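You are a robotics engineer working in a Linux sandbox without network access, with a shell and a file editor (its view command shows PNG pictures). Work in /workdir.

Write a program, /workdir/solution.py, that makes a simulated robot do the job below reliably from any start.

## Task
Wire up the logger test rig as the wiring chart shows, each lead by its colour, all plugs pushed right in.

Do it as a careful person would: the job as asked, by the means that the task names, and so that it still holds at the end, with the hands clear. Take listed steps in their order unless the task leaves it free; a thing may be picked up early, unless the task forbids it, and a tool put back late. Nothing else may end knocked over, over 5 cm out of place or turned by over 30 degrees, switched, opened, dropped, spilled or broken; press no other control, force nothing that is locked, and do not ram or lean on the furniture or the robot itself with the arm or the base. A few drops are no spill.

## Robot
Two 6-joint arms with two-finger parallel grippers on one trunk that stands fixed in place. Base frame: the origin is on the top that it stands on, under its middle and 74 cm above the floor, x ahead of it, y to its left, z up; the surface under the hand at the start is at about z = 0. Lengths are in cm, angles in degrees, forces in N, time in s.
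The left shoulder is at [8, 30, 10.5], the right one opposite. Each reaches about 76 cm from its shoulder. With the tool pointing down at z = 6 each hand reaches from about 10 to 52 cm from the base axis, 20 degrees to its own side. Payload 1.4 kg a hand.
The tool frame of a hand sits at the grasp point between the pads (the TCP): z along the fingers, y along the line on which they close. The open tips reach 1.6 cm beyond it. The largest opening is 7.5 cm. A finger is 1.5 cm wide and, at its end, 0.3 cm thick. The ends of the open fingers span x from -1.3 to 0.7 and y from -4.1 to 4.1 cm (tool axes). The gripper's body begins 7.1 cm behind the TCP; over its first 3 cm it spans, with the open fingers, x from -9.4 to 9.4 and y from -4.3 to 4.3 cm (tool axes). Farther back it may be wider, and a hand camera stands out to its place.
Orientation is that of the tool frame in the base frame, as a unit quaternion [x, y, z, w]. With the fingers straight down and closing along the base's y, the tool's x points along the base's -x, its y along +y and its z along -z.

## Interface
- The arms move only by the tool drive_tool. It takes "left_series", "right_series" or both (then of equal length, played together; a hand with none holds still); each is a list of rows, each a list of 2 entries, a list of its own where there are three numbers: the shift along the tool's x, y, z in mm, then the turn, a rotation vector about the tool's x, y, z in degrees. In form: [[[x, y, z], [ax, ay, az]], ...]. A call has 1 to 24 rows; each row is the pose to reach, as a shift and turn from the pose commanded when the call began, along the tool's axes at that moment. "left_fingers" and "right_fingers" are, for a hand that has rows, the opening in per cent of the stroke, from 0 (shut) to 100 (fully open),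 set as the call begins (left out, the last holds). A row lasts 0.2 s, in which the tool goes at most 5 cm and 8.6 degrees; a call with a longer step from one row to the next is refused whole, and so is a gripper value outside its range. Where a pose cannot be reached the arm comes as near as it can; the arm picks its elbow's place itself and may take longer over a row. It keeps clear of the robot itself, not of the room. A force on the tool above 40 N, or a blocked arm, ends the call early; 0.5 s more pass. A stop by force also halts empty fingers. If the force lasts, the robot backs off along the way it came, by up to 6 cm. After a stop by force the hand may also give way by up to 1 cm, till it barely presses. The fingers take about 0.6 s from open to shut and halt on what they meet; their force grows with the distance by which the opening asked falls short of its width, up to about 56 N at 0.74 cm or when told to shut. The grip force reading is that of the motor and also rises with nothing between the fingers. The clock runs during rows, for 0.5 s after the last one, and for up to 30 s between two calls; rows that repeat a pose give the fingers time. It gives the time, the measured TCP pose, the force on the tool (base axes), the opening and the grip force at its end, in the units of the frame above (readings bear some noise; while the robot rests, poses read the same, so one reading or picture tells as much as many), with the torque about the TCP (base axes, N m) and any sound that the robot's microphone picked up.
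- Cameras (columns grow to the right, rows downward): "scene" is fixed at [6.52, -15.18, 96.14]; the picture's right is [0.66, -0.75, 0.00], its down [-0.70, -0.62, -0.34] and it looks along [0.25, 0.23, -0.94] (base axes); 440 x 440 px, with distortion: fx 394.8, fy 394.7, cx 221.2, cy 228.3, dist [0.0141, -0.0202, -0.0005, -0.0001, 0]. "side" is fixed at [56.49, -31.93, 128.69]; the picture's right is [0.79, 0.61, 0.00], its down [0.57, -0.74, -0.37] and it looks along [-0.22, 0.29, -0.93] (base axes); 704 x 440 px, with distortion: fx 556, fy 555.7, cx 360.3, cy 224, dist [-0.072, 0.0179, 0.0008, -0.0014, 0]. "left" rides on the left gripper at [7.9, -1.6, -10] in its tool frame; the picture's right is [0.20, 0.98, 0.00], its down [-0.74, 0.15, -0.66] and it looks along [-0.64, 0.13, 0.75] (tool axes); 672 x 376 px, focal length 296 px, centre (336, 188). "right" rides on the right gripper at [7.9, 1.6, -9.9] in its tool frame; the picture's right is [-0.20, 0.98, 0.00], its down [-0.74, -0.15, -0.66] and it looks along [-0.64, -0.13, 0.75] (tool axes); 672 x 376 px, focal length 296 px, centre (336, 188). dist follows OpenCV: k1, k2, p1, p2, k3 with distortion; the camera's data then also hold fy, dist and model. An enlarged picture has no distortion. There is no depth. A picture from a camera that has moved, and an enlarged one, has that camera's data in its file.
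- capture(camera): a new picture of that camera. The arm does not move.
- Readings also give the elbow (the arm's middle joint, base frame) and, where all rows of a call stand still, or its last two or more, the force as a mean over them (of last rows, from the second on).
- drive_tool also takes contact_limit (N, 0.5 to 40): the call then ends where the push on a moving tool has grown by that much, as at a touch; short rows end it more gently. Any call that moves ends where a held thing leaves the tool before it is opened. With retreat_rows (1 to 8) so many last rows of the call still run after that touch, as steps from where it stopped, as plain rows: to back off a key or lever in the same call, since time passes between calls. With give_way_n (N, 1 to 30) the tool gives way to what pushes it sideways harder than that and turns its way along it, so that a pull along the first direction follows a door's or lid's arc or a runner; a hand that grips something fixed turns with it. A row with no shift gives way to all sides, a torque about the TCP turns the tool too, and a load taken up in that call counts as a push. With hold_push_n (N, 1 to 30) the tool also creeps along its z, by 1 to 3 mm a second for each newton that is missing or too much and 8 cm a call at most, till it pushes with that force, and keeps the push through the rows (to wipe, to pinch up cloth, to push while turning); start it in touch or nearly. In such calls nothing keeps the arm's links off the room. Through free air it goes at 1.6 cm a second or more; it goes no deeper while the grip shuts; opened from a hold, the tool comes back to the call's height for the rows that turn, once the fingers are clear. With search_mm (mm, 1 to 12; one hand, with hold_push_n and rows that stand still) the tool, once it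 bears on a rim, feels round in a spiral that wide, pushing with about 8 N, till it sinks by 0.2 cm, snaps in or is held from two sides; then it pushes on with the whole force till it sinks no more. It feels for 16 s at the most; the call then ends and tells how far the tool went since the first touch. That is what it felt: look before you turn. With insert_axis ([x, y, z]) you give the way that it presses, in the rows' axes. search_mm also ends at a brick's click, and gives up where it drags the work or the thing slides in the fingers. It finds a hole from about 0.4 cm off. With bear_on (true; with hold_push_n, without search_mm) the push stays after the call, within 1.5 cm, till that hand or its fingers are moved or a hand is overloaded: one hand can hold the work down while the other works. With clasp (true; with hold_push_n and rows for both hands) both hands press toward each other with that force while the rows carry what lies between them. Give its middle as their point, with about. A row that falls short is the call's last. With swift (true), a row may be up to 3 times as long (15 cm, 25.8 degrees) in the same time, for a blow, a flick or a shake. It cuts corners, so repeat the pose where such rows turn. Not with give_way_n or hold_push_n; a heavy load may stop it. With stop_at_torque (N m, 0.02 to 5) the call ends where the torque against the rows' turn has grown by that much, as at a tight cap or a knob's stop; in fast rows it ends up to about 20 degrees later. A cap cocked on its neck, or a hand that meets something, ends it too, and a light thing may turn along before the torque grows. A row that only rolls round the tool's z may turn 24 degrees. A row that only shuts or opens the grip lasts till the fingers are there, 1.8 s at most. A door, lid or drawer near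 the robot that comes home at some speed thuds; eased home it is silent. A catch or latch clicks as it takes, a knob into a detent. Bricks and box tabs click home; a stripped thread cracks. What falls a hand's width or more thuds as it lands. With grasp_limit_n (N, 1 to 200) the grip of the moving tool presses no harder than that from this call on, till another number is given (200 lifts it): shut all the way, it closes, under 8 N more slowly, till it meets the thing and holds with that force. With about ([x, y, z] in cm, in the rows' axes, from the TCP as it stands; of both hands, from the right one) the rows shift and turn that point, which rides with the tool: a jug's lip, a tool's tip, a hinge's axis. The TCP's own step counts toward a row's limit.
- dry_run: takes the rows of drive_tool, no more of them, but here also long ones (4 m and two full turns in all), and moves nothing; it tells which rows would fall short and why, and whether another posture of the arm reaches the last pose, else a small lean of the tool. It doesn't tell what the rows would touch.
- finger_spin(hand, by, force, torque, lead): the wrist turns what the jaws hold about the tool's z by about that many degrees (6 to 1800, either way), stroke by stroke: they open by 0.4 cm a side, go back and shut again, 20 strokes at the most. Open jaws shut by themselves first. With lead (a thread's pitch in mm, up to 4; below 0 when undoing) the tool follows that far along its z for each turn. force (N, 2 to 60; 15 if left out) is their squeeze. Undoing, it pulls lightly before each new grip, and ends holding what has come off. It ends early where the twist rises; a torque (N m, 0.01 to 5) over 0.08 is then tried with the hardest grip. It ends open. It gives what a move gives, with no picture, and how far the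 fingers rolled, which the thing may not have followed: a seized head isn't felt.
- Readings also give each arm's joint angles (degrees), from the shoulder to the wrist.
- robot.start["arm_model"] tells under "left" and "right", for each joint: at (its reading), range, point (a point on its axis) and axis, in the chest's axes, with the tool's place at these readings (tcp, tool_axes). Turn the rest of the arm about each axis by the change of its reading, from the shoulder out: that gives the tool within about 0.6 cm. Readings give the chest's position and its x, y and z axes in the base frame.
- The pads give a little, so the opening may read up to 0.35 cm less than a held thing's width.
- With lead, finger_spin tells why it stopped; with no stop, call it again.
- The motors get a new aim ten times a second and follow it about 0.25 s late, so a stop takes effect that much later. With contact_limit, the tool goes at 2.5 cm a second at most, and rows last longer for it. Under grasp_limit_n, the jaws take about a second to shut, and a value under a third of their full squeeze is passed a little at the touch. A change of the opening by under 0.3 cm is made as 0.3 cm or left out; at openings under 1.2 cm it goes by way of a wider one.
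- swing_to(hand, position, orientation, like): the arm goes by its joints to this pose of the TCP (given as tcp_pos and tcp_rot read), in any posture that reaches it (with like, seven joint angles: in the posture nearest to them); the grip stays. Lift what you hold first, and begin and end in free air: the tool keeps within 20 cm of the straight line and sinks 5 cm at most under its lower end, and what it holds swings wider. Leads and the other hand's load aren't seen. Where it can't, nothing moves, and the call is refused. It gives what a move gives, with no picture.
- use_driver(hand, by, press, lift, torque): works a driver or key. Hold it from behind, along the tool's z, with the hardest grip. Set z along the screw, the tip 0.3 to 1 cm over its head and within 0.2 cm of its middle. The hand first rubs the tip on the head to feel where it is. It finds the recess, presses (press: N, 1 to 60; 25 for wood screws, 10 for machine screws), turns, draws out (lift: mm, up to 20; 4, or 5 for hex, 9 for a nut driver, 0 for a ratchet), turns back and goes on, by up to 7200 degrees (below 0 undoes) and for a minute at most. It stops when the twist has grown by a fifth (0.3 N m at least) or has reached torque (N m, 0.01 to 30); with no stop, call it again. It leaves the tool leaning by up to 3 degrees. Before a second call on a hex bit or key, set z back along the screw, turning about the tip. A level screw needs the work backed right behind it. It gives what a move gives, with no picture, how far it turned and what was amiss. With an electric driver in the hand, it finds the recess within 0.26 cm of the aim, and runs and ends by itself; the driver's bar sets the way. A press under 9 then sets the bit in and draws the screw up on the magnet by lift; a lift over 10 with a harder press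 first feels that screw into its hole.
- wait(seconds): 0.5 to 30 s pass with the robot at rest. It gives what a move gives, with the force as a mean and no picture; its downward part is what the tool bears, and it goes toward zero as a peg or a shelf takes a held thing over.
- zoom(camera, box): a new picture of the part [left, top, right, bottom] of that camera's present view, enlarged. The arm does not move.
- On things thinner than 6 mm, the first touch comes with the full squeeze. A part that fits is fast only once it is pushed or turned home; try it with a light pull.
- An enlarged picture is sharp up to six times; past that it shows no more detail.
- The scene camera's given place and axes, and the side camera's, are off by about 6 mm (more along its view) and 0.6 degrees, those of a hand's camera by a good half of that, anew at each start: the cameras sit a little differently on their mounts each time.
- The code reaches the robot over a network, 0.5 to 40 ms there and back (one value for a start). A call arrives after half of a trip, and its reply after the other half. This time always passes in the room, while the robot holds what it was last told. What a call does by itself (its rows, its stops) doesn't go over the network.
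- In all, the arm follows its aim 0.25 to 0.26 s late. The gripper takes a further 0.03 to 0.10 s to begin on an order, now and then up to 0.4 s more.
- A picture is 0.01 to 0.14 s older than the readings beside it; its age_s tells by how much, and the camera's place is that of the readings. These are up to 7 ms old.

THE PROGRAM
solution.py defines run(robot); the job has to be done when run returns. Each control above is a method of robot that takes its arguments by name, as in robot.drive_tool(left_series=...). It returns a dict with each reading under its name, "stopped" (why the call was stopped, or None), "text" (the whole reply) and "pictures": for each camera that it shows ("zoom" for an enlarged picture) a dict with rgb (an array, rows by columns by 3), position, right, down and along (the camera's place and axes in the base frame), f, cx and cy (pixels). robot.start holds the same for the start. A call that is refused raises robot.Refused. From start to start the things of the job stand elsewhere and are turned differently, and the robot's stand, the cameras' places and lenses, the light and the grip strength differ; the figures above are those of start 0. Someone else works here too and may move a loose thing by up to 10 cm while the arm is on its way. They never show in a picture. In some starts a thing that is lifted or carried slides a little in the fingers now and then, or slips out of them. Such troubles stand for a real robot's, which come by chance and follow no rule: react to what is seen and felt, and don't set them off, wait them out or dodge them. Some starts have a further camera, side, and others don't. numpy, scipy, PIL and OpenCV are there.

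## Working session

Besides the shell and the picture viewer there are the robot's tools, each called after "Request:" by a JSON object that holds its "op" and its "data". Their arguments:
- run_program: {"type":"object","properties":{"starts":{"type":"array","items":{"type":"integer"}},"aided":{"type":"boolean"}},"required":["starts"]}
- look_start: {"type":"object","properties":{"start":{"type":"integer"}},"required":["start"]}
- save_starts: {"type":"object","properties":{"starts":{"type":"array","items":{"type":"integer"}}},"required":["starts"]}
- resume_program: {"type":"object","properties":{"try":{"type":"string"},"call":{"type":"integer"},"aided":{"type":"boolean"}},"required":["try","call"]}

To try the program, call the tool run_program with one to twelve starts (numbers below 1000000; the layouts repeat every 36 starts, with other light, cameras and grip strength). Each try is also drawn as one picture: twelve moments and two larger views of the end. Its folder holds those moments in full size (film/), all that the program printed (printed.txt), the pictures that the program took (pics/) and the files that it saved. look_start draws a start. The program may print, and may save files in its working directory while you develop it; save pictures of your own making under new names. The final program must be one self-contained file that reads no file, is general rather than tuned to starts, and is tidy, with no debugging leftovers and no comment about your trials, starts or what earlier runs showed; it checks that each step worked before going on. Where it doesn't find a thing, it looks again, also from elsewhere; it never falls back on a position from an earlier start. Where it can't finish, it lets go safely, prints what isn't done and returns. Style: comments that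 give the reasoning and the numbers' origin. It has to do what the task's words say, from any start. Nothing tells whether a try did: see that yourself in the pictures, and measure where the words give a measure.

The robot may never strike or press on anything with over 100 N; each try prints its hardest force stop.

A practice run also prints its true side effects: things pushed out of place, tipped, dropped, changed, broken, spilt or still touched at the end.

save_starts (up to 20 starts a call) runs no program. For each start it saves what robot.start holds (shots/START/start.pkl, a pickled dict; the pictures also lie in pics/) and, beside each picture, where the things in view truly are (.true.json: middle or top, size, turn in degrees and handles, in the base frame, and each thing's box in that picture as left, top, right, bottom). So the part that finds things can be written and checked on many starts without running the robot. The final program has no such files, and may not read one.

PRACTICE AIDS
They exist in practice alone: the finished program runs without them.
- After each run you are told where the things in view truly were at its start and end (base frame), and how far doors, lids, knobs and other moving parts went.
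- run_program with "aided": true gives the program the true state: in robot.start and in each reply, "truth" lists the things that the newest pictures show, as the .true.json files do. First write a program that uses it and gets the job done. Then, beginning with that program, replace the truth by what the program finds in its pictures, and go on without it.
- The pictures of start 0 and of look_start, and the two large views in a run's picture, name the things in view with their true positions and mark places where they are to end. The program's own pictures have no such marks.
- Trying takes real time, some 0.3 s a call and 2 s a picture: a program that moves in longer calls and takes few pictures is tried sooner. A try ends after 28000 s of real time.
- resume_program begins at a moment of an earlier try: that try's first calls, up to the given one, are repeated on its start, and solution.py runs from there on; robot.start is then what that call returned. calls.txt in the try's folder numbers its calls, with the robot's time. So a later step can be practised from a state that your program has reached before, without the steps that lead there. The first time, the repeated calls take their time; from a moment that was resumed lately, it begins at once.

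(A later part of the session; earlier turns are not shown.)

```bash
cd /workdir/dev; cat p4_see.py p5_grip.py
```

```text
# ---------------------------------------------------------------------------------------------
# Seeing leads and plugs
# ---------------------------------------------------------------------------------------------

# A plug's frame: x along the pin, origin in the front face of its six-sided body, which lies on a
# flat at roll 0. Behind the body a cone narrows to the cable.
BODY_LENGTH, BODY_CORNER, BODY_FLAT = 2.55, 0.693, 0.6
CONE_LENGTH, CONE_WIDE, CONE_NARROW = 0.89, 0.40, 0.28
PIN_LENGTH, PIN_RADIUS, CABLE_RADIUS = 1.35, 0.17, 0.2
SEATED = 1.27       # depth of the pin's tip when the plug's body meets the socket

# A finger in the tool's frame, from its tip to its root, as (z, x of its front edge, thickness).
# Its pad is flat and its rear edge straight. Measured in pictures from the other hand's camera.
FINGER = np.array([[1.57, -0.45, 0.3], [0, -1.9, 0.65], [-2, -3.7, 1.1], [-4, -5.9, 1.9],
                   [-5.3, -9.4, 2.5], [-8, -9.4, 2.8]])
FINGER_REAR = 0.75

# Each paint as a stretch in the plane of log(red / green) and log(blue / green), from its glossy to
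# its matt look. The bench's wood is the origin, which takes out the camera's colour cast.
PAINTS = {'wood': ((0.0, 0.05), (0.05, -0.15)), 'grey': ((-0.06, 0.24), (-0.28, 0.38)),
          'red': ((0.35, 0.27), (1.4, 0.0)), 'orange': ((0.24, -0.1), (0.62, -1.4)),
          'yellow': ((-0.06, -0.45), (0.0, -2.0)), 'green': ((-0.6, -0.05), (-1.4, -0.5)),
          'blue': ((-0.5, 0.68), (-1.0, 1.2))}


def bench_points(view, height, step=1):
    """Where the rays through the picture's pixels meet a level plane."""
    rows, columns = view.rgb.shape[:2]
    rays = view.rays(np.stack(np.meshgrid(np.arange(0, columns, step), np.arange(0, rows, step)), axis=-1))
    return view.T[:3, 3] + rays * ((height - view.T[2, 3]) / np.minimum(rays[..., 2:], -1e-3))


def outline(view, shapes, margin=0):
    """Mask of convex shapes, each given by points in the rig's frame, grown by `margin` pixels."""
    mask = np.zeros(view.rgb.shape[:2], np.uint8)
    for points in shapes:
        hull = cv2.convexHull(np.clip(view.project(points), -1e5, 1e5).astype(np.float32))
        cv2.fillConvexPoly(mask, np.round(hull * 16).astype(np.int32), 1, shift=4)
    return cv2.dilate(mask, np.ones((2 * margin + 1,) * 2)) > 0


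def finger_shapes(tool, opening):
    """Both fingers as convex pieces."""
    cuts = [[[x, y + opening / 2, z] for x in (front, FINGER_REAR) for y in (0, thickness)]
            for z, front, thickness in FINGER]
    return [apply(tool, np.array(a + b) * [1, side, 1]) for a, b in zip(cuts, cuts[1:]) for side in (1, -1)]


def behind_fingers(view, points):
    """Whether a finger is in the way from the camera to each point."""
    camera = view.arm.camera_on_tool
    local = apply(camera @ inv(view.T), points)
    rays = camera[:3, 3] - local
    x, y, z = (local[:, None] + rays[:, None] * np.arange(0.005, 0.6, 0.005)[:, None]).transpose(2, 0, 1)
    depth, front, thickness = FINGER[::-1].T
    within = (z < depth[-1]) & (x < FINGER_REAR) & (x > np.interp(z, depth, front))
    beside = np.abs(y) - view.opening / 2
    return (within & (beside > 0) & (beside < np.interp(z, depth, thickness))).any(axis=1)


def blind(view):
    """The part of a picture in which the hand, the rig or a plug in it hides the bench."""
    shapes = finger_shapes(view.T @ inv(view.arm.camera_on_tool), view.opening)
    # The rig goes in as short lengths, since parts of it may lie behind the camera.
    (front, right, _), (back, left, top) = RIG_BOX + [[-0.5, -0.5, 0], [0, 0.5, 0]]
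    cuts = np.linspace(right, left, 15)
    lengths = [np.array(list(itertools.product((front, back), ends, (0, top)))) for ends in zip(cuts, cuts[1:])]
    lengths += [shape for socket in view.filled for shape in plug_shapes(in_socket(socket))[:2]]
    shapes += [corners for corners in lengths if apply(inv(view.T), corners)[:, 2].min() > 0.5]
    return outline(view, shapes, int(view.f / 130))


def wood_colour(view):
    """Mean look of the bench before the rig, or None if the picture shows too little of it."""
    points = bench_points(view, 0, 4)
    bare = (np.abs(points[..., :2] - [-13, 5]) < [13, 33]).all(axis=-1) & ~blind(view)[::4, ::4]
    return np.median(view.rgb[::4, ::4][bare], axis=0) if bare.mean() > 0.1 else None


def paint_shares(rgb, wood):
    """For each lead's colour, and for the wood, how surely each pixel shows it (0 to 1)."""
    logs = np.log(cv2.GaussianBlur(rgb.astype(np.float32), (0, 0), 0.7) / np.float32(wood) + 0.03)
    chroma = (logs[..., 0] - logs[..., 1]) + 1j * (logs[..., 2] - logs[..., 1])
    weights = {}
    for name, (glossy, matt) in PAINTS.items():
        glossy, run = complex(*glossy), complex(*matt) - complex(*glossy)
        distance = np.abs(chroma - glossy - run * np.clip(((chroma - glossy) / run).real, 0, 1))
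        weights[name] = np.exp(-distance / 0.04)
    # Below a third of the wood's brightness, a weak tint is grain or stray light on something black.
    light = logs.mean(axis=-1)
    weights['grey'] += np.exp(-np.maximum(light + 1.25, 0) / 0.06 - np.maximum(np.abs(chroma) - 0.35, 0) / 0.04)
    total = sum(weights.values()) + 1e-30
    shares = {name: weight / total for name, weight in weights.items()}
    grey = shares.pop('grey')
    # White in the shade and black in a gleam are both about as bright as the wood.
    shares['white'] = grey * np.clip((light + 0.65) / 0.3, 0, 1)
    shares['black'] = grey * np.clip((0.35 - light) / 0.3, 0, 1)
    return shares


def plug_shapes(T, cable=1.0):
    """A plug's body, its cone, the start of its cable and its pin, as convex pieces."""
    angles = np.radians(np.arange(6) * 60)
    ring = np.c_[np.zeros(6), np.cos(angles), np.sin(angles)]
    end = BODY_LENGTH + CONE_LENGTH
    pieces = [((0, BODY_CORNER), (BODY_LENGTH, BODY_CORNER)), ((BODY_LENGTH, CONE_WIDE), (end, CONE_NARROW)),
              ((end, CABLE_RADIUS), (end + cable, CABLE_RADIUS)), ((0, PIN_RADIUS), (-PIN_LENGTH, PIN_RADIUS))]
    return [apply(T, np.vstack([ring * radius - [back, 0, 0] for back, radius in piece])) for piece in pieces]


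def lying(middle, yaw):
    """Pose of a plug that lies flat on the bench."""
    return pose([middle[0], middle[1], BODY_FLAT], rot([0, 0, yaw])) @ pose([BODY_LENGTH / 2, 0, 0])


def mouth(socket):
    return np.array([0, SOCKETS[socket], SOCKET_Z])


def in_socket(socket, depth=SEATED):
    """Pose of a plug with the tip of its pin this deep in a socket."""
    return pose(mouth(socket) + [depth - PIN_LENGTH, 0, 0])


def middle_of(plug):
    return apply(plug, [-BODY_LENGTH / 2, 0, 0])


def apart(plug, other):
    return np.linalg.norm(middle_of(plug) - middle_of(other))


def times_at(plug, others):
    """How many of some poses are this plug's, to within its own width."""
    return sum(apart(plug, other) < 1.2 for other in others)


def match_outline(view, share, guesses, reach):
    """Slides the outline of each guessed plug over the picture, `reach` cm at most.

    The score is the share of the colour inside the outline less that in a band round it.
    Gives the best score, its guess, and the shift in pixels.
    """
    middle = middle_of(guesses[0])
    scale = view.f / apply(inv(view.T), middle)[2] / 12        # pixels to a cell; a cell is 1/12 cm
    half, slide = 42, int(reach * 12)
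    centre = view.project(middle)
    warp = np.c_[scale * np.eye(2), centre - scale * (half + slide)]
    smooth = cv2.GaussianBlur(share, (0, 0), scale / 2) if scale > 1.5 else share
    patch = cv2.warpAffine(smooth, warp, (2 * (half + slide) + 1,) * 2, flags=cv2.INTER_LINEAR | cv2.WARP_INVERSE_MAP)
    best = (-1, None, None)
    for guess in guesses:
        body, tail = np.zeros((2, 2 * half + 1, 2 * half + 1), np.uint8)
        for mask, points in zip((body, tail, tail), plug_shapes(guess)):
            hull = cv2.convexHull(((view.project(points) - centre) / scale + half).astype(np.float32))
            cv2.fillConvexPoly(mask, np.round(hull * 16).astype(np.int32), 1, shift=4)
        inside = body | tail
        band = cv2.dilate(body, np.ones((9, 9))) & ~cv2.dilate(inside, np.ones((3, 3))) & 1
        tail &= ~body
        pattern = 0.8 * body / max(body.sum(), 1) + 0.2 * tail / max(tail.sum(), 1) - band / max(band.sum(), 1)
        _, score, _, at = cv2.minMaxLoc(cv2.matchTemplate(patch, pattern.astype(np.float32), cv2.TM_CCORR))
        if score > best[0]:
            best = (score, guess, (np.array(at) - slide) * scale)
    return best


def thickness_of(mask):
    return cv2.distanceTransform(mask.astype(np.uint8), cv2.DIST_L2, 5)


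def spot_plugs(view, colours, least=0.55):
    """Plugs of these colours that lie on the bench: [(score, colour, pose)], the best first."""
    points = bench_points(view, BODY_FLAT)
    per_cm = view.f / apply(inv(view.T), points)[..., 2]
    distance = np.linalg.norm(points - view.T[:3, 3], axis=-1)
    # Left out: far or grazing parts of the view, and whatever is over 4 cm wide, like circuit boards.
    bulky = thickness_of((view.shares['wood'] < 0.5) & ~view.blind) > 2 * per_cm
    usable = (distance < min(50, 3 * view.T[2, 3])) & (thickness_of(~bulky) > 2.5 * per_cm)
    if {'black', 'white'} & set(colours):
        rivals = sorted({*colours, 'black', 'white'})       # a black plug gleams, so these two compete
    else:
        rivals = colours
    found = []
    for colour in rivals:
        share = np.where(view.blind, 0, view.shares[colour]).astype(np.float32)
        thickness = usable * thickness_of(share > 0.5) / per_cm     # a plug is thrice as thick as a cable
        for _ in range(8):
            at = np.unravel_index(thickness.argmax(), thickness.shape)
            if thickness[at] < 0.3:
                break
            seed, yaws = points[at], np.arange(-180, 180, 15)
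            for reach in (1.2, 0.4):
                thickness[(np.abs(points[..., 0] - seed[0]) < 1) & (np.abs(points[..., 1] - seed[1]) < 1)] = 0
                score, guess, shift = match_outline(view, share, [lying(seed, yaw) for yaw in yaws], reach)
                ray = view.rays(view.project(seed) + shift)
                seed = view.T[:3, 3] + ray * (BODY_FLAT - view.T[2, 3]) / ray[2]
                yaws = heading(guess) + np.arange(-9, 10, 3)
                if score < least - 0.15:
                    break
            if score > least:
                found.append((score, colour, lying(seed, heading(guess))))
    found.sort(key=lambda item: -item[0])
    return [item for k, item in enumerate(found)
            if item[1] in colours and all(apart(item[2], other[2]) > 1.1 for other in found[:k])]


def plug_edges(camera):
    """Points on a plug's edges that face a camera (given in the plug's frame), and the edges' directions."""
    angles = np.radians(np.arange(7) * 60)
    front = np.c_[np.zeros(7), np.cos(angles), np.sin(angles)] * BODY_CORNER
    rear = front - [BODY_LENGTH, 0, 0]
    normals = (front[:-1] + front[1:]) / 2
    facing = ((camera - normals) * normals).sum(axis=1) > 0.4
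    edges = []
    for k in range(6):
        if facing[k] or facing[k - 1]:
            edges.append((front[k], rear[k], 10))
        if facing[k] or camera[0] > 0:
            edges.append((front[k], front[k + 1], 5))
        if facing[k] or camera[0] < -BODY_LENGTH:
            edges.append((rear[k], rear[k + 1], 5))
    across = np.cross([1, 0, 0], camera)
    across /= np.linalg.norm(across)
    for side in (across, -across):
        edges.append((side * CONE_WIDE - [BODY_LENGTH, 0, 0], side * CONE_NARROW - [BODY_LENGTH + CONE_LENGTH, 0, 0], 5))
        edges.append((side * PIN_RADIUS + [0.3, 0, 0], side * PIN_RADIUS + [PIN_LENGTH - PIN_RADIUS, 0, 0], 4))
    points = np.vstack([a + np.outer((np.arange(n) + 1) / (n + 1), b - a) for a, b, n in edges])
    directions = np.vstack([np.tile((b - a) / np.linalg.norm(b - a), (n, 1)) for a, b, n in edges])
    # The plug hides a point if the ray from it to the camera passes through cable, cone or body.
    rays = (camera - points) / np.linalg.norm(camera - points, axis=1, keepdims=True)
    way = points[:, None] + rays[:, None] * np.arange(0.15, 3, 0.1)[:, None]
    radius = np.interp(-way[..., 0] - BODY_LENGTH, [-BODY_LENGTH, 0, 0.01, CONE_LENGTH, CONE_LENGTH + 0.01],
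                       [0.58, 0.58, CONE_WIDE - 0.04, CONE_NARROW - 0.04, CABLE_RADIUS], left=0)
    seen = (np.hypot(way[..., 1], way[..., 2]) > radius).all(axis=1)
    return points[seen], directions[seen]


def edge_profiles(view, points, directions, reach):
    """How sharply the picture changes across each expected edge, up to `reach` pixels to either side.

    Gives the offsets in pixels, the sharpness at each, and the edges' normals in the picture.
    """
    pixels = view.project(points)
    along = view.project(points + 0.01 * directions) - pixels
    along /= np.linalg.norm(along, axis=1, keepdims=True) + 1e-9
    normals = along @ [[0, 1], [-1, 0]]
    offsets = np.arange(-reach - 0.5, reach + 1, 0.5)
    grid = (pixels[:, None, None] + offsets[:, None, None] * normals[:, None, None]
            + np.linspace(-1, 1, 5)[:, None] * view.f / 400 * along[:, None, None]).astype(np.float32)
    lines = cv2.remap(view.tones, grid.reshape(len(points), -1, 2), None, cv2.INTER_LINEAR,
                      borderMode=cv2.BORDER_REPLICATE).reshape(*grid.shape[:3], 3).mean(axis=2)
    return offsets[1:-1], np.linalg.norm(lines[:, 2:] - lines[:, :-2], axis=-1), normals


def pull_of_edges(offsets, sharpness, expected, spread):
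    """Where each edge lies, taken as the sharpness near where it is expected, and how strong it is there."""
    peaks = np.maximum(sharpness - ndimage.uniform_filter1d(sharpness, 15, axis=1), 0)
    peaks = np.minimum(peaks.max(axis=1, keepdims=True), 0.25) * peaks / (peaks.max(axis=1, keepdims=True) + 1e-6)
    weights = np.sqrt(peaks + 1e-9) * (peaks > 0.02) * np.exp(-0.5 * ((offsets - expected[:, None]) / spread) ** 2)
    total = weights.sum(axis=1) + 1e-9
    return weights @ offsets / total, total


def edge_terms(view, plug, axes, width):
    """For the edges of a plug that a view shows: how they move with the plug, and their profiles."""
    points, directions = plug_edges(apply(inv(plug), view.T[:3, 3]))
    points, directions = apply(plug, points), directions @ plug[:3, :3].T
    seen = view.inside(view.project(points), 3) & ~behind_fingers(view, points)
    if seen.sum() < 20:
        return None
    points, directions = points[seen], directions[seen]
    offsets, sharpness, normals = edge_profiles(view, points, directions, 3 * width + 4)
    motions = np.concatenate([np.broadcast_to(axes, (len(points), 3, 3)),
                              np.radians(np.cross(axes, points[:, None] - middle_of(plug)))], axis=1)
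    return np.einsum('np,npk,njk->nj', normals, view.slopes(points), motions), offsets, sharpness, width


def fit_plug(views, guess, spread, start=0.15):
    """Draws a plug's model onto the edges in some pictures.

    `spread` is the doubt in the guess, as shifts (cm) and turns (degrees) about the plug's middle;
< truncated lines 284-447 >
...s(roll))) - 0.5])
    axes = frame[:3, :3] @ tool_axes(0, tilt)
    return pose(corner - axes @ [FINGER_REAR, 0, FINGER[0, 0]], axes)


def on_cable(plug, bend, back):
    """The pose of a straight plug and cable that agree with a bent one at `back` behind the body's front.

    The cable leaves the cone in an arc of `bend` degrees per cm.
    """
    free = max(back - BODY_LENGTH - CONE_LENGTH, 0)
    half = pose(rotation=rot([0, 0, bend * free / 2]))
    chord = free * np.sinc(bend * free / 360)
    flat = lying(middle_of(plug), heading(plug))
    return flat @ pose([free - back, 0, 0]) @ half @ pose([-chord, 0, 0]) @ half @ pose([back, 0, 0])


def above_bench(tool):
    """The same pose, raised if need be till the fingertips' low corner is 0.1 above the bench."""
    corners = apply(tool, [[x, y, FINGER[0, 0]] for x in (FINGER[0, 1], FINGER_REAR) for y in (-BODY_FLAT, BODY_FLAT)])
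    return shifted(tool, [0, 0, max(0.1 - corners[:, 2].min(), 0)])


def pinched(held, opening):
    """A plug's pose in the tool's frame once the pads have centred it, lined it up and rolled it."""
    along = held[:3, 0] * [1, 0, 1] / np.hypot(held[0, 0], held[2, 0])
    axes = np.c_[along, [0, 1, 0], np.cross(along, [0, 1, 0])] @ rot([30 * (opening < 1.14), 0, 0])
    return pose(middle_of(held) * [1, 0, 1], axes) @ pose([BODY_LENGTH / 2, 0, 0])


def tool_for(held, plug, roll=0):
    """The tool's pose that lays a held plug along a pose's x axis; the hand is rolled by `roll`."""
    across = held[1, :3]
    return plug @ pose(rotation=rot([roll - np.degrees(np.arctan2(across[2], across[1])), 0, 0])) @ inv(held)


@functools.cache
def hand_points(opening):
    """Points on the fingers, on the gripper's body and on the camera, in the tool's frame."""
    depth, front, thickness = FINGER[::-1].T
    points = [[x, side * (opening / 2 + y), z] for z in np.linspace(depth[0], depth[-1], 20)
              for x in np.linspace(np.interp(z, depth, front), FINGER_REAR, 7)
              for y in (0, np.interp(z, depth, thickness)) for side in (1, -1)]
    points += itertools.product(np.linspace(-9.4, FINGER_REAR, 7), (-4.3, 0, 4.3), (-7.1, -10))
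    points += itertools.product((6.5, 9.4), (-3.5, 3.5), (-9, -11))
    return np.array(points)


def rig_distance(points):
    outside = np.maximum(RIG_BOX[0] - points, points - RIG_BOX[1])
    outside[:, 2] = points[:, 2] - RIG_BOX[1, 2]
    return outside.max(axis=1)


def clearance(tools, opening, filled=()):
    """Least distance of the hand, in any of these poses, to the rig, the plugs in it and the bench.

    The fingertips are meant to come down to the bench, and do not count there.
    """
    local = hand_points(opening)
    points = np.vstack([apply(tool, local) for tool in tools])
    least = min(rig_distance(points).min(), points[np.tile(local[:, 2] < -1, len(tools)), 2].min() - 0.5)
    for socket in filled:
        offsets = points - mouth(socket)
        offsets[:, 0] -= np.clip(offsets[:, 0], -BODY_LENGTH - CONE_LENGTH + BODY_FLAT, 0)
        least = min(least, np.linalg.norm(offsets, axis=1).min() - BODY_FLAT)
    return least


def keeps_off_rig(tools, points):
    """Whether points that ride with the tool stay clear of the rig's base plate, or at least come no nearer."""
    gaps = [rig_distance(apply(tool, points)).min() for tool in tools]
    return min(gaps) > min(0.8, gaps[0] - 0.1)


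def socket_roll(arm, held, socket):
    """The least roll of the hand about the pin with which the arm reaches a socket; else None."""
    rolls = (roll for roll in (0, -12, 12, -24, 24)
             if all(arm.reaches(tool_for(held, in_socket(socket, depth), roll)) for depth in (2.5, -2)))
    return next(rolls, None)


def serves(arm, socket):
    """Whether an arm reaches a socket with a plug in the usual grip."""
    return socket_roll(arm, inv(grip_pose(pose())), socket) is not None


class Grip(collections.namedtuple('Grip', 'kind cost tilt back turn roll opening')):
    def on(self, plug, bend=0):
        if self.kind == 'cable':
            plug = on_cable(plug, bend, self.back)
        return above_bench(grip_pose(plug, self.tilt, self.back, self.turn, self.roll))


def grips(kind, cost, tilts, backs, turns, rolls, openings):
    """All mixes of these values; each comes with its drawback, in cm of pushing a cable aside.

    A turned hand has to open wider. Between close neighbours it opens less, and has to aim better.
    """
    turns, rolls = ({side * angle: drawback for angle, drawback in angles.items() for side in (1, -1)}
                    for angles in (turns, rolls))
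    mixes = itertools.product(*(choices.items() for choices in (tilts, backs, turns, rolls, openings)))
    return [Grip(kind, cost + sum(drawbacks), tilt, back, turn, roll, opening + 2 * abs(np.sin(np.radians(turn))))
            for (tilt, back, turn, roll, opening), drawbacks in (zip(*mix) for mix in mixes)]


# With the first kind a plug can go straight into its socket. The others only serve to move it to a
# better place: by its body from other sides, or by its cable where it lies under other things.
# A hand that is rolled far opens only a little for a cable, or its lower finger would dig into the bench.
GRIPS = (grips('plugging', 0, {35: 0, 42: 0.1}, {1.8: 0, 2.1: 0.1}, {0: 0, 15: 0.25},
               {0: 0, 8: 0.1, 16: 0.3}, {OPENING: 0, 2.05: 0.15})
         + grips('body', 1.5, {20: 0, 35: 0, 0: 0.1}, {1.2: 0, 2.2: 0}, {0: 0, 20: 0.1, 180: 0.4},
                 {0: 0, 14: 0.1, 28: 0.3}, {OPENING: 0, 2.05: 0.15})
         + grips('cable', 1.6, {20: 0, 35: 0, 0: 0.1}, {4: 0, 5: 0.1, 6.2: 0.2, 7.5: 0.4}, {0: 0, 22: 0.1, 45: 0.3},
                 {0: 0, 12: 0.1}, {2.05: 0, 1.4: 0.15})
         + grips('cable', 2.05, {20: 0, 35: 0}, {4: 0, 5: 0.1, 6.2: 0.2, 7.5: 0.4}, {0: 0}, {24: 0}, {1.4: 0}))


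class Clutter:
    """The leads round a loose plug, and how much they are in the hand's way.

    They are stiff, and cling to the fingers, so one that is brushed may be dragged down onto the plug.
    """

    def __init__(self, views, plug, colour, filled):
        points, colours = cable_points(views, plug)
        # The plug's own cable is traced as the arc that keeps closest to low points of its colour.
        low = (colours == colour) & (points[:, 2] < plug[2, 3] + 1)
        arcs = {bend: np.array([apply(on_cable(plug, bend, back), [-back, 0, 0])[:2] for back in np.arange(2, 9, 0.25)])
                for bend in range(-20, 21, 2)}
        tree = KDTree(points[low, :2])
        self.bend = min(arcs, key=lambda bend: np.minimum(tree.query(arcs[bend])[0], 0.7).mean() + 0.002 * abs(bend))
        own = low & (KDTree(arcs[self.bend]).query(points[:, :2])[0] < 0.9)
        x, y, _ = apply(inv(plug), points).T
        self.covered = np.sum((x < -BODY_LENGTH) & (np.abs(y) < 1) & (points[:, 2] > 0.5) & (colours != colour)) > 3
        # Close to the rig the views tell nothing, but there the leads run straight out of their plugs.
        stubs = [mouth(socket) - [back, 0, 0] for socket in filled for back in np.arange(3.4, 5, 0.1)]
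        self.points = np.vstack([points[~own], *stubs, np.full((4, 3), 99.0)])
        # Nothing gives way low down, nor just behind a plug in its socket.
        self.weights = np.maximum(np.interp(self.points[:, 2], [0.5, 2, 4], [4, 2, 1]),
                                  np.interp(self.points[:, 0], [-6.5, -4], [1, 3]))
        self.tree, self.filled = KDTree(self.points), filled

    def depths(self, tool, opening):
        """How deep each point reaches into the fingers and the gap between them: from any side, and from theirs."""
        x, y, z = apply(inv(tool), self.points).T
        depth, front, thickness = FINGER[::-1].T
        sideways = opening / 2 + np.interp(z, depth, thickness) - np.abs(y)
        inside = np.min([sideways, x - np.interp(z, depth, front), FINGER_REAR - x, depth[-1] - z], axis=0)
        return inside + CABLE_RADIUS, np.sign(y) * (sideways + CABLE_RADIUS)

    def intrusion(self, tool, opening):
        """How much the leads are in the fingers' way. Three stray points do not count."""
        return max(np.partition(self.depths(tool, opening)[0] * self.weights, -4)[-4], 0)

    def part(self, tools, opening):
        """Follows the fingers through some poses as they push the leads aside.

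        A hand that left toward a lead that leans on it would take that lead along.
        """
        for tool in tools:
            inside, sideways = self.depths(tool, opening)
            self.points = self.points + np.outer(sideways * (inside > 0), tool[:3, 1])

    def nearness(self, points):
        """By how much the nearest lead comes within 1.2 cm of some points."""
        return max(1.2 - self.tree.query(points, [4])[0].min(), 0)

    def way_out(self, arm, tool, opening, leading, drags=((0, 0),)):
        """The poses of the way up from a pose that brushes least; None if there is none.

        `leading` are the points, in the tool's frame, that must not catch a lead. The way may begin with
        a drag along the bench (back, aside). It rises 7.5 cm, which takes the fingertips over all leads.
        """
        ahead = np.cross(tool[:3, 1], [0, 0, 1])
        across, options = np.cross([0, 0, 1], ahead), []
        for (back, aside), lean, drift in itertools.product(drags, (0.6, 0, 1.1), (0, 0.45, -0.45)):
            drag, rise = aside * across - back * ahead, drift * across - lean * ahead + [0, 0, 1]
            way = [shifted(tool, drag + rise * up) for up in np.linspace(0, 7.5, 11)]
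            cost = (0.5 * max(self.intrusion(T, opening) for T in [shifted(tool, drag / 2), *way[:8:2]])
                    + 2 * self.nearness(np.vstack([apply(T, leading) for T in way[1:]]))
                    + 0.05 * (back + 2 * abs(aside) + abs(lean - 0.6) + abs(drift)))
            if self.covered and opening:        # the lead across the plug's cable is lifted too, and is taut at 11 cm
                cost += 0.4 * max(np.hypot(way[-1][0, 3] + BODY_LENGTH + CONE_LENGTH, way[-1][2, 3] - SOCKET_Z) - 11, 0)
            options.append((cost, way))
        for cost, way in sorted(options, key=lambda option: option[0]):
            if (clearance(way, opening, self.filled) > 0.1 and keeps_off_rig([tool, *way], leading)
                    and arm.reaches(way[0]) and arm.reaches(way[-1])):
                note('way', self.covered, float(cost), way[0][:3, 3] - tool[:3, 3], (way[-1][:3, 3] - way[0][:3, 3]) / 7.5)
                return way
        return None


# ---------------------------------------------------------------------------------------------
# Which plug next
# ---------------------------------------------------------------------------------------------

# How a lead runs back from a socket, as (x, share of the way toward its other end): in an arch, or
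# in a tight loop if its plugs have changed sides. Both were traced in pictures.
ARCH = np.array([(0, 0), (-5.5, 0.01), (-8, 0.09), (-11, 0.26), (-14, 0.4), (-15.3, 0.5)])
LOOP = np.array([(0, 0), (-5, 0.02), (-6.5, 0.16), (-8, 0.38), (-9, 0.56), (-11, 0.62), (-12.5, 0.5)])

Site = collections.namedtuple('Site', 'colour x y yaw')         # a loose plug
Leg = collections.namedtuple('Leg', 'socket end looped')        # half a lead; its other end is at y = end


@functools.lru_cache(100000)
def hindrance(site, leg):
    """How much a leg is in the way of the fingers, which take up 3.3 cm to either side at its height.

    At the rig's foot it counts thrice, since it cannot be pushed aside there.
    """
    shape, y = LOOP if leg.looped else ARCH, SOCKETS[leg.socket]
    corners = shape[:, 0] + 1j * (y + shape[:, 1] * (leg.end - y))
    line = np.interp(np.linspace(0, len(shape) - 1, 40), np.arange(len(shape)), corners)
    fingers = site.x + 1j * site.y - np.exp(1j * np.radians(site.yaw)) * np.array([0, 1.5, 3, 4.5])
    return max(3.3 - np.abs(fingers[:, None] - line).min(), 0) ** 2 * np.interp(site.x, [-5, -2], [0.5, 1.5])


def outcomes(sites, legs):
    """Each plug that could go in next, as (trouble to expect, its site, its socket, the sites and legs after it)."""
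    filled = {leg.socket for leg in legs}
    for site in sites:
        partners = [other for other in sites if other.colour == site.colour and other != site]
        for socket in set(CHART[site.colour]) - filled:
            y, other_y = SOCKETS[socket], SOCKETS[OTHER_END[socket]]
            cost, left = sum(hindrance(site, leg) for leg in legs), sites - {site, *partners}
            cost += cost ** 2 / 8       # one plug that is shut in is worse than several that are hard to get
            if partners:
                # The other plug stays and turns outward till the two are 17 cm apart; then it is dragged.
                # If they end under 7 cm apart, it comes along toward the rig instead.
                # It should not be pushed or passed over, nor be left on the wrong side of this one, and few
                # leads should hang half wired at a time.
                _, x, end, _ = partners[0]
                side = np.sign(end - site.y)
                spread = side * (end - y)
                cost += (0.3 * max(spread - 17, 0) + max(2.5 - spread, 0) + 2 * (side * (other_y - y) < 0)
                         + 0.4 * sum(OTHER_END[other] not in filled for other in filled))
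                end, yaw = y + side * np.clip(spread, -17, 17), side * np.clip(4 * (spread - 4) - 3 * (site.x + 4), 0, 70)
                x = min(x - site.x * np.interp(spread, [3, 8], [0.7, 0.08]), max(x, -1.4))
                yield cost, site, socket, (left | {Site(site.colour, x, end, yaw)}, legs | {Leg(socket, end, False)})
            else:
                looped = (site.y - other_y) * (y - other_y) < 0
                others = {leg for leg in legs if leg.socket != OTHER_END[socket]}
                wired = {Leg(socket, other_y, looped), Leg(OTHER_END[socket], y, looped)}
                yield cost, site, socket, (left, frozenset(others | wired))


def next_move(sites, legs):
    """For each lead the best plug and socket to go on with: [(site, socket)], the best lead first.

    Leads that are in cover loose plugs, so the order matters. A beam search plays the rest through.
    """
    def outlook(item):
        (sites, legs), cost = item
        return cost + sum(hindrance(site, leg) for site in sites for leg in legs)

    totals = []
    for cost, site, socket, state in outcomes(frozenset(sites), frozenset(legs)):
        beam = {state: cost}
        for _ in range(len(sites) - 1):
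            grown = {}
            for state, paid in beam.items():
                for cost, _, _, after in outcomes(*state):
                    grown[after] = min(paid + cost, grown.get(after, np.inf))
            beam = dict(sorted(grown.items(), key=outlook)[:12])
        totals.append((min(beam.values()), site, socket))
    return [(site, socket) for _, site, socket in sorted(totals)]
```

```bash
cd /workdir/dev; sed -n 280,425p p4_see.py; sed -n 1,25p p5_grip.py
```

```text
def fit_plug(views, guess, spread, start=0.15):
    """Draws a plug's model onto the edges in some pictures.

    `spread` is the doubt in the guess, as shifts (cm) and turns (degrees) about the plug's middle;
    edges pull from `start` cm off at first. Gives the pose, and how well the edges agree (0 to 1).
    """
    middle = pose([-BODY_LENGTH / 2, 0, 0])
    prior, change, plug = np.diag(np.asarray(spread, float) ** -2), np.zeros(6), guess
    firsts = [max(start * view.f / np.linalg.norm(guess[:3, 3] - view.T[:3, 3]), 1.5) for view in views]
    for widths in np.geomspace(firsts, 1.2, 5):
        terms = [edge_terms(view, plug, guess[:3, :3].T, width) for view, width in zip(views, widths)]
        if not any(terms):
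            return guess, 0.0
        step = np.zeros(6)
        for _ in range(6):
            H, g, strengths = prior, -prior @ change, []
            for J, offsets, sharpness, width in filter(None, terms):
                found, strength = pull_of_edges(offsets, sharpness, J @ step, width)
                weighted = J.T * strength / (strength + 0.3) / width ** 2
                H, g, strengths = H + weighted @ J, g + weighted @ found, np.r_[strengths, strength]
            step = np.linalg.solve(H, g)
        change = change + step
        plug = guess @ middle @ nudge(change) @ inv(middle)
    return plug, float(np.mean(np.minimum(strengths / 1.5, 1)))


def best_fit(views, guesses, spread):
    """Fits a plug from one guess after the other, till the edges agree as they do only for the truth."""
    best = guesses[0], 0.0
    for guess in guesses:
        best = max(best, fit_plug(views, guess, spread), key=lambda fit: fit[1])
        if best[1] > 0.85:
            break
    return best


def sample(view, image, points):
    """An image's values where a view shows these points; 0 outside it."""
    pixels = view.project(points).astype(np.float32)
    values = cv2.remap(image.astype(np.float32), pixels.reshape(-1, *pixels.shape[-2:]), None, cv2.INTER_LINEAR)
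    return values.reshape(pixels.shape[:-1])


def rim_shift(view, socket):
    """How far a socket lies from where a close view expects it, going by its bright rim; None if that is hidden.

    Part of the rim shows round a plug, so the plug's depth can be measured against it.
    """
    angles = np.radians(np.arange(0, 360, 8))
    circle = np.c_[0 * angles, np.cos(angles), np.sin(angles)]
    covered = outline(view, plug_shapes(in_socket(socket)), 3)
    circle = circle[sample(view, covered, mouth(socket) + 0.735 * circle) == 0]
    shifts = np.array(list(itertools.product(np.arange(-0.6, 0.6, 0.01), np.arange(-0.4, 0.4, 0.02), [0])))
    rim, disc = (sample(view, view.tones.mean(axis=-1), mouth(socket) + shifts[:, None] + radius * circle)
                 for radius in (0.825, 0.735))
    contrasts = np.tanh((rim - disc) / 2).mean(axis=1)       # the plug's own bright edges count no more than the rim
    return shifts[contrasts.argmax()] if contrasts.max() > 0.6 else None       # a rim scores 0.8 or more


def colour_share(view, colour, plug, backs=(0.2, BODY_LENGTH - 0.2), radius=0.4):
    """The share of a colour on what a view shows of a plug's body, or of another stretch of its axis."""
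    across = np.cross(plug[:3, 0], view.T[:3, 3] - plug[:3, 3])
    axis = apply(plug, np.outer(np.linspace(*backs, 8), [-1, 0, 0]))
    points = np.vstack([axis + across / np.linalg.norm(across) * aside for aside in (-radius, 0, radius)])
    points = points[~behind_fingers(view, points)]
    return float(sample(view, view.shares[colour], points).mean()) if len(points) else 0.0


def cable_share(view, colour, plug):
    """The same behind the plug's cone. The cable tells a plug from a spacer or a part of a circuit board."""
    return colour_share(view, colour, plug, (3.4, 4.6), 0.08)


def surroundings(view, plug):
    """The share of bare wood in a band 1 cm wide round a plug."""
    per_cm = view.f / np.linalg.norm(plug[:3, 3] - view.T[:3, 3])
    near, far = (outline(view, plug_shapes(plug), int(margin * per_cm)) for margin in (0.25, 1.0))
    band = far & ~near & ~view.blind
    return view.shares['wood'][band].mean() if band.any() else 0.0


def lying_plugs(view, colour):
    """What may be loose plugs of one colour: [(merit, pose)]. One in full view has a merit over 1.2."""
    found = []
    for score, _, guess in spot_plugs(view, [colour], 0.42):
        plug, edges = fit_plug([view], guess, [0.3, 0.3, 0.03, 10, 1, 6])
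        if view.inside(view.project(apply(plug, [[-3.5, 0, 0], [0.5, 0, 0]]))).all():
            merit = 0.5 * score + 0.7 * edges + 0.2 * surroundings(view, plug) + 0.25 * cable_share(view, colour, plug)
            found.append((merit, plug))
    return found


def distinct(sightings):
    """The best sighting of each plug, the best first."""
    ranked = sorted(sightings, key=lambda sighting: -sighting[0])
    return [(merit, plug) for k, (merit, plug) in enumerate(ranked)
            if all(apart(plug, other) > 1.1 for _, other in ranked[:k])]


def locate(views, colour, near):
    """The pose of the plug that several views show near a guess, and how well its edges agree.

    It may rest on a cable, so each sighting is tried at several heights along its ray.
    """
    fits = []
    for view in views:
        seen = [plug for _, _, plug in spot_plugs(view, [colour], 0.4) if apart(plug, near) < 2.5]
        if not seen:
            continue
        flat, camera = min(seen, key=lambda plug: apart(plug, near)), view.T[:3, 3]
        fits.append(fit_plug(views, flat, [0.3, 0.3, 0.03, 10, 1, 6]))
        if fits[-1][1] > 0.8:
            break
        ray = (camera - middle_of(flat)) / (camera[2] - BODY_FLAT)
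        raised = [pose(middle_of(flat) + ray * height, rot([0, 0, heading(flat) + turn]) @ rot([0, pitch, 0]))
                  @ pose([BODY_LENGTH / 2, 0, 0]) for height in np.arange(0.2, 5, 0.3)
                  for pitch in (-30, -15, 0, 15, 30, 45) for turn in (-12, 0, 12)]
        raised.sort(key=lambda plug: -sum(colour_share(other, colour, plug) for other in views))
        plug, edges = best_fit(views, raised[:6], [0.3, 0.3, 0.3, 30, 10, 8])
        fits.append((plug, edges - 0.05))       # with more freedom anything fits a little better
    return max(fits, key=lambda fit: fit[1], default=(near, 0.0))


def cable_points(views, plug):
    """Points on the leads round a loose plug, and the colour of each.

    A point counts if two views show the same colour there and none shows bare bench. The plug itself
    is left out; it hides what lies before and behind it, as the hand and the rig do.
    """
    level = np.arange(-11, 11, 0.2)
    points = np.stack(np.meshgrid(level, level, np.arange(0.2, 7.5, 0.2)), -1).reshape(-1, 3) + middle_of(plug) * [1, 1, 0]
    votes = np.zeros((len(points), len(CHART)), np.int8)
    for view in views:
        per_cm = view.f / np.linalg.norm(plug[:3, 3] - view.T[:3, 3])
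        known = ~view.blind & ~outline(view, plug_shapes(plug, 0), int(0.15 * per_cm))
        bare = known & (thickness_of(view.shares['wood'] > 0.4) > 0.1 * per_cm)
        labels = np.select([bare, known & (view.shares['wood'] < 0.4)],
                           [-2, np.argmax([view.shares[colour] for colour in CHART], axis=0)], -1)
        pixels = np.round(view.project(points)).astype(int)
        seen = np.full(len(points), -1)
        inside = view.inside(pixels)
        seen[inside] = labels[pixels[inside, 1], pixels[inside, 0]]
        votes += seen[:, None] == np.arange(len(CHART))
        points, votes = points[seen > -2], votes[seen > -2]
    solid = votes.max(axis=1) > 1
    return points[solid], np.array(list(CHART))[votes[solid].argmax(axis=1)]


# ---------------------------------------------------------------------------------------------
# Ways to hold a plug
# ---------------------------------------------------------------------------------------------

OPENING = 2.6       # leaves 0.6 beside the plug, and as much beside a neighbour that lies 3 cm off
HELD_WIDTHS = 0.93, 1.3     # the fingers read 1.06 across the flats of a plug's body, 1.22 across its corners
FIRM = 0.3          # gives a plug the full squeeze, but the fingers do not slam shut if it slips out
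PERCH = 1.5         # this far above a grip, the fingertips are just over the plug's top


def grip_pose(plug, tilt=35, back=1.75, turn=0, roll=0):
    """The tool's pose with the fingertips' low corner `back` behind the front of the plug's body.

    At a tilt of 35 degrees the fingers' front edges stand nearly upright, so they stay clear of the
    rig when the plug is home. The corner goes 0.5 below the plug's axis, 0.1 above the bench.
    """
    pitch = -np.degrees(np.arcsin(plug[2, 0]))
    frame = pose(apply(plug, [-back, 0, 0]),
                 rot([0, 0, heading(plug)]) @ rot([0, pitch, 0]) @ rot([0, 0, turn]) @ rot([roll, 0, 0]))
    corner = apply(frame, [0, 0, BODY_FLAT * abs(np.sin(np.radians(roll))) - 0.5])
    axes = frame[:3, :3] @ tool_axes(0, tilt)
    return pose(corner - axes @ [FINGER_REAR, 0, FINGER[0, 0]], axes)
```

```bash
cd /workdir/dev; sed -n 1,310p p6_job.py
```

```text
# ---------------------------------------------------------------------------------------------
# The job
# ---------------------------------------------------------------------------------------------

SAFE_Z = 12.5       # with the tool this high, the fingers and a held plug pass over the rig
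CARRY_Z = 7.5       # a plug carried this high passes over those in the sockets, and over their leads
NEAREST_X = -3.5    # no nearer to the rig with an upright hand, or its toe meets the chart behind
WIDE_OPEN = 7.5     # clears the hand camera's view


class Job:
    def __init__(self, robot):
        self.robot = robot
        self.mishaps = (Trouble, robot.Refused)
        self.filled = set()     # sockets with a plug in them
        self.home = set()       # those whose plug was seen to be right in
        self.arms = [Arm(robot, name, self.filled) for name in HANDS]
        self.arm = None         # the one at work; the other waits at the side
        self.held = None        # pose of the held plug in the tool's frame
        self.trail = []         # the tool's poses since it gripped a loose plug
        self.places = {}        # colour: its loose plugs, as last seen
        self.looped = set()     # leads whose plugs changed sides on the way to their sockets
        self.doubted = []       # things that looked like plugs from afar only
        self.tried = []         # (socket, where its plug lay, the grip) for each time a hand went for one
        self.failures = collections.Counter()       # colour: failed steps since one of its plugs went in
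        self.pushes = collections.Counter()         # socket: how often its plug had to be pushed once more
        self.snags = []         # where a held plug was meant to be when a lead held the hand back

    # -- getting about

    def use(self, arm):
        if self.arm is not arm:
            self.park()
            self.arm = arm
        return arm

    def park(self):
        if self.arm:
            self.travel(self.arm.base @ pose([27, 36 * self.arm.side, 17], tool_axes(0, 10)))
        self.arm = None

    def travel(self, target, opening=None):
        """Takes the empty hand to a pose by way of a safe height."""
        tool = self.arm.tool
        ends = [shifted(T, [0, 0, SAFE_Z - T[2, 3]]) for T in (tool, target) if T[2, 3] < SAFE_Z]
        self.arm.move(*ends, target, opening=opening)

    def nearer_arms(self, y):
        return sorted(self.arms, key=lambda arm: -arm.side * (y - arm.base[1, 3]))

    def look_at(self, point, width, back=2.5, aside=0, height=SAFE_Z, arms=None):
        """A whole picture and one `width` cm wide of a point, with the hand `back` behind and `aside` of it.

        Gives None if no arm gets there.
        """
        position = [min(point[0] - back, NEAREST_X), point[1] + aside, height]
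        # The camera looks past the fingertips at the bench under them; it sees farther ahead by leaning.
        tilt = int(np.clip(1.6 * (point[0] - position[0]), 4, 30))
        for arm in arms or self.nearer_arms(point[1]):
            target = arm.leaning(position, tilt=tilt)
            if target is not None:
                self.use(arm)
                self.travel(target, WIDE_OPEN)
                whole, enlarged = arm.look(), arm.zoom(np.array(point), width)
                enlarged.T = whole.T @ inv(whole.read) @ enlarged.read      # as the landmarks tell it
                return whole, enlarged
        return None

    # -- looking round

    def find_rig(self, arm, other):
        """Looks along the rig's front from high up, from several places if need be."""
        arm.errors[Arm.BASE] = other.errors[Arm.BASE]
        arm.move(shifted(arm.tool, [-4, 0, 3]))
        middle = 3 * bool(other.calibration.count)
        for x, y, z in ((-16, 7, 20), (-18, 0, 18), (-20, 14, 18), (-13, 3, 21), (-24, 7, 18)):
            target = arm.leaning([x, middle + y * arm.side, z], tilt=25)
            if target is not None:
                arm.swing(target)
                view = arm.look()
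                if arm.calibration.count:
                    return view
        raise Trouble('the rig was not found')

    def survey(self):
        """Each arm learns its errors from views of the rig, and sees the leads on its half meanwhile."""
        sightings = {colour: [] for colour in CHART}
        for arm, other in (self.arms, self.arms[::-1]):
            views = [self.find_rig(self.use(arm), other)]
            # Near and far, turned and upright: that tells the joints' offsets from the camera's.
            for x, y, z, yaw, tilt in ((-10, 10, 8, -20, 35), (-9, 16, 8, 25, 35), (-14, 8, 16, 0, 4),
                                       (-24, 8, 16, 0, 8), (-24, 28, 16, 0, 8), (-14, 28, 16, 0, 4)):
                target = arm.leaning([x, 3 + y * arm.side, z], yaw * arm.side, tilt)
                if target is not None:
                    with contextlib.suppress(*self.mishaps):        # a view from short of the place serves too
                        arm.move(target)
                    views.append(arm.look(1.5))
            for view in views:
                view.T = arm.camera_of(view)
            arm.wood = np.median([wood for wood in map(wood_colour, views) if wood is not None], axis=0)
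            for view in views[-4:]:
                for score, colour, plug in spot_plugs(view, list(CHART)):
                    sightings[colour].append((score + 0.5 * surroundings(view, plug), plug))
        self.places = {colour: [plug for _, plug in distinct(seen)[:2]] for colour, seen in sightings.items()}
        note('places', {c: [np.round(p[:2, 3]).tolist() for p in v] for c, v in self.places.items()})

    def find(self, colour):
        """A lead's loose plugs: looks where they should be, from several sides, then all over the bench."""
        wanted = len(set(CHART[colour]) - self.filled)
        hints = [middle_of(plug) for plug in self.places[colour] if not times_at(plug, self.doubted)]
        hints += [[-6, SOCKETS[socket], BODY_FLAT] for socket in CHART[colour] if socket in self.filled or not hints]
        last = np.mean(hints, axis=0)
        others = sorted(itertools.product((1, -9, -19, -28), (-40, -25, -10, 6, 22, 38), [BODY_FLAT]),
                        key=lambda place: np.linalg.norm(place - last))
        near = [(last, 0), *((hint, 0) for hint in hints if np.linalg.norm(hint - last) > 8), (last, 9), (last, -9)]
        looks = near + [(place, 0) for place in others]

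        def doubt(plug):
            """Far from where it should be, only a plug in full view is believed: spacers look much alike."""
            gap = np.linalg.norm(hints - middle_of(plug), axis=1).min()
            return 0.15 * times_at(plug, self.doubted) + np.interp(gap, [10, 18], [0, 0.35])

        sightings = []
        for count, (place, aside) in enumerate(looks):
            for view in self.look_at(place, 32, 4, aside, 15) or ():
                sightings += [(merit - doubt(plug), plug) for merit, plug in lying_plugs(view, colour)]
            note('find', colour, [(round(float(m), 2), np.round(p[:2, 3], 1).tolist()) for m, p in distinct(sightings)[:4]])
            # The longer the search, the more it pays to take a close look at something half hidden.
            least = np.interp(count, [0, len(near) - 1, len(looks) - 2, len(looks) - 1], [1.2, 1.05, 0.95, 0.5])
            found = [plug for merit, plug in distinct(sightings)[:wanted] if merit > least]
            # A plug that hides will come out when the other end of its lead is lifted.
            if len(found) == wanted or (found and count >= len(near) - 1):
                return found
        raise Trouble('no loose plug was seen')

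    def study(self, colour, guess, arms):
        """Looks at a loose plug from both sides, from above and from behind. Gives its pose and the leads round it."""
        pairs = []
        for arm in arms:
            if len(pairs) < 3:
                seen = (self.look_at(middle_of(guess), 20, back, aside * arm.side, 15, [arm])
                        for back, aside in ((4, 0), (4, 9), (13, 0), (4, -9), (13, 9), (4, 15)))
                pairs = max(pairs, list(itertools.islice(filter(None, seen), 4)), key=len)
        views = [view for _, view in pairs]
        plug, edges = locate(views, colour, guess)
        cable = max((cable_share(view, colour, plug) for view in views), default=0)
        note('study', colour, middle_of(plug), heading(plug), float(plug[2, 0]), edges, cable, view=views, plug=plug)
        if edges < 0.5 or cable < 0.4 or times_at(plug, map(in_socket, self.filled)):
            self.doubted.append(guess)
            raise Trouble('the plug was not where it had been seen')
        return plug, Clutter([whole for whole, _ in pairs], plug, colour, self.filled)

    # -- picking up and putting down

    def plan(self, plug, socket, clutter):
        """How to fetch a plug: the arm, the grip, the tool's pose in it, and the way down to it.

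        What has failed at this place counts against a grip, and so does shifting a plug again and again.
        """
        failed = [grip for _, place, grip in self.tried if apart(place, plug) < 1.2]
        shifts = sum(grip.kind != 'plugging' for wanted, _, grip in self.tried if wanted == socket)

        def cost(grip):
            tool = grip.on(plug, clutter.bend)
            return (grip.cost + max(clutter.intrusion(shifted(tool, [0, 0, up]), grip.opening) for up in (0, PERCH))
                    + sum(0.6 * (grip.kind == old.kind) + 0.3 * (grip.back == old.back) + 0.2 * (grip.roll == old.roll)
                          for old in failed)
                    + 0.4 * shifts * (grip.kind != 'plugging')
                    + 3 * (grip.kind == 'cable' and middle_of(plug)[2] > 1.2))       # its cable is not on the bench

        arms = self.nearer_arms((plug[1, 3] + SOCKETS[socket]) / 2)
        takers = [arm for arm in arms if serves(arm, socket)]
        tips = [[x, 0, FINGER[0, 0]] for x in (FINGER[0, 1], FINGER_REAR)]
        for grip in sorted(GRIPS, key=cost):
            tool = grip.on(plug, clutter.bend)
            perch = shifted(tool, [0, 0, PERCH])
            if clearance([tool, perch], grip.opening, self.filled) > 0.2:
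                for arm in takers if grip.kind == 'plugging' else arms:
                    way = arm.reaches(tool) and clutter.way_out(arm, perch, 0, tips)
                    if way:
                        note('plan', socket, arm.name, grip.kind, np.array(grip[2:]), clutter.bend, 'cost', float(cost(grip)), float(cost(GRIPS[0])))
                        self.tried.append((socket, plug, grip))
                        return arm, grip, tool, way[::-1]
        raise Trouble('the plug lies where no hand gets at it')

    def take_hold(self, colour, plug, grip, tool, entry):
        """Closes the fingers on a loose plug.

        They come in shut and open only just above it, so that no lead that runs overhead gets between them.
        """
        arm = self.arm
        self.travel(entry, opening=0)
        arm.move(shifted(tool, [0, 0, PERCH]), step=1.0)
        arm.fingers(grip.opening)
        # On their way the fingers may have brushed its lead and shifted it.
        view = arm.zoom(middle_of(plug), 7)
        seen, edges = fit_plug([view], plug, [0.1, 0.3, 0.05, 20, 1, 4], 0.25)
        note('perch', edges, colour_share(view, colour, plug), difference(seen, plug), view=view, plug=seen)
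        if edges > 0.65:
            tool, plug = tool @ pose([0, tool[:3, 1] @ (middle_of(seen) - middle_of(plug)), 0]), seen
        elif colour_share(view, colour, plug) < 0.2:
            raise Trouble('the plug has moved')
        if arm.settle(shifted(tool, [0, 0, PERCH]), 0.2) > 1 or arm.settle(tool, 0.2) > 0.7:
            raise Trouble('something holds the hand off')
        closing, (least, most) = (FIRM, 200), HELD_WIDTHS       # other widths mean nothing, or something else as well
        if grip.kind == 'cable':        # it lies so low that the tips have to touch the bench; held gently, it reads 0.2
            arm.follow([shifted(tool, [0, 0, -down]) for down in (0.3, 0.6, 0.6)])
            closing, least, most = (0, 12), 0.06, 0.9
        with contextlib.suppress(Trouble):      # a thing that rolls between the pads is reported as lost
            arm.fingers(*closing)
        note('closed', arm.opening, (arm.reply['stopped'] or '')[30:50], difference(arm.tool, tool)[:3], np.array(arm.strain))
        if not least < arm.opening < most:
            raise Trouble('the fingers did not close on the plug alone')
        self.held, self.trail = pinched(inv(arm.tool) @ plug, arm.opening), [tool]

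    def haul(self, *ends, most=2):
        """Moves the held plug 2.5 cm at a time, and stops if its lead or another has caught.

        The arm gives about 1 cm to 1.5 N, so it lags long before it would pull a plug out.
        """
        for T in route(self.arm.goal, ends, 2.5, 15):
            lag = self.arm.move(T, step=1.3)
            if lag > 0.7:
                note('lag', float(lag), T[:3, 3])
            if lag > most:
                self.snags.append(T @ self.held)
                raise Caught('a lead has caught')
            self.trail.append(T)

    def snagging(self, tools):
        """How much a way with the held plug is like those on which a lead has caught: up to 1 for each."""
        return sum(max(1 - min(apart(T @ self.held, snag) for T in tools) / 4, 0) for snag in self.snags)

    def let_go(self):
        self.trail = []
        self.arm.fingers(OPENING - 0.3)
        try:
            self.arm.move(self.arm.tool @ pose([0, 0, -5]), step=1.0)
        except Trouble:     # the arm is folded up too far for that
            self.arm.move(shifted(self.arm.tool, [1, 0, 4]), step=1.0)

    def move_aside(self, plug, socket, clutter):
        """Draws the held plug along under the other leads to a better place, turning it toward the rig."""
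        start, flat = shifted(self.trail[0], [0, 0, 0.5]), lying(middle_of(plug), heading(plug))
        takers = [arm for arm in self.arms if serves(arm, socket)]

        def way_to(goal):
            return route(start, [goal @ inv(flat) @ start], 1.5, 12)

        def cost(goal):
            usual, way = GRIPS[0].on(goal), way_to(goal)
            return (clutter.intrusion(usual, OPENING + 1) + max(1.5 - clearance([usual], OPENING, self.filled), 0)
                    + 0.5 * max(clutter.intrusion(T, HELD_WIDTHS[1]) for T in way) + 2 * self.snagging(way)
                    + 0.07 * apart(goal, plug) + 0.006 * abs(heading(goal)) + 0.02 * abs(goal[1, 3] - SOCKETS[socket])
                    + (0 if any(arm.reaches(usual) for arm in takers) else 3 + 0.2 * abs(goal[1, 3] - SOCKETS[socket])))

        goals = [lying(middle_of(plug) + [*by, 0], kept * heading(plug))
                 for by in itertools.product(np.arange(-9, 10, 1.5), repeat=2) if 2.5 < np.hypot(*by) < 9.1
                 for kept in (0, 0.5, 1)]
        for goal in sorted(goals, key=cost):
            way = way_to(goal)
            if (keeps_off_rig([start, *way], apply(self.held, [[PIN_LENGTH, 0, 0]]))
                    and clearance(way, HELD_WIDTHS[1], self.filled) > 0 and all(map(self.arm.reaches, way[::-3]))):
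                note('aside', middle_of(goal), heading(goal), float(cost(goal)))
                self.haul(start, way[-1], shifted(way[-1], [0, 0, -0.45]))
                self.let_go()
                return goal
        raise Trouble('there is no better place for the plug')

    def check_grip(self):
        """Measures how the plug sits between the fingers, in which it may slide and tip."""
        arm = self.arm
        if not HELD_WIDTHS[0] < arm.opening < HELD_WIDTHS[1]:
            raise Trouble('the plug has slipped')
        view = arm.zoom(middle_of(arm.tool @ self.held), 6)
        tool = view.T @ inv(arm.camera_on_tool)
        last = tool @ pinched(self.held, arm.opening)
        ahead, up = last[:3, 0], np.cross(tool[:3, 1], last[:3, 0])
        guesses = [pose(middle_of(last) + ahead * slid + up * sunk, rot(tool[:3, 1] * tipped) @ last[:3, :3])
                   @ pose([BODY_LENGTH / 2, 0, 0])
                   for tipped, slid, sunk in itertools.product((0, 10, -10, 22, -22), (0, 0.5, -0.5), (0, 0.25, -0.25))]
        plug, edges = best_fit([view], guesses, [0.3, 0.1, 0.2, 20, 5, 1.5])
        note('grip', edges, difference(plug, tool @ self.held), view=view, plug=plug)
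        if edges < 0.55:
            raise Trouble('the plug is not seen clearly in the fingers')
        self.held = inv(tool) @ plug

    # -- plugging in

    def tip(self, socket):
        """Where the held plug's pin ends, counted from the middle of a socket's mouth."""
        return apply(self.arm.tool @ self.held, [PIN_LENGTH, 0, 0]) - mouth(socket)

    def lead_pin(self, socket, roll, rows):
        """Leads the pin's tip through rows of (depth, left, up, push)."""
        poses = [tool_for(self.held, shifted(in_socket(socket, depth), [0, left, up]), roll) for depth, left, up, _ in rows]
        self.arm.follow(poses, [row[3] for row in rows], mouth(socket))
        return self.tip(socket)

    def carry(self, socket, clutter):
        """Lifts the held plug out from among the leads, and brings it before a socket. Gives the hand's roll."""
        arm = self.arm
        axis = apply(self.held, [[x, 0, 0] for x in (PIN_LENGTH, 0, -BODY_LENGTH / 2)])
        way = clutter.way_out(arm, self.trail[0], arm.opening, axis, itertools.product((0, 1.5, 3), (0, 1.5, -1.5, 3, -3)))
        if way is None:
            raise Trouble('there is no way out for the plug')
        self.haul(shifted(way[0], [0, 0, 0.5]), way[-1])
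        self.check_grip()
```

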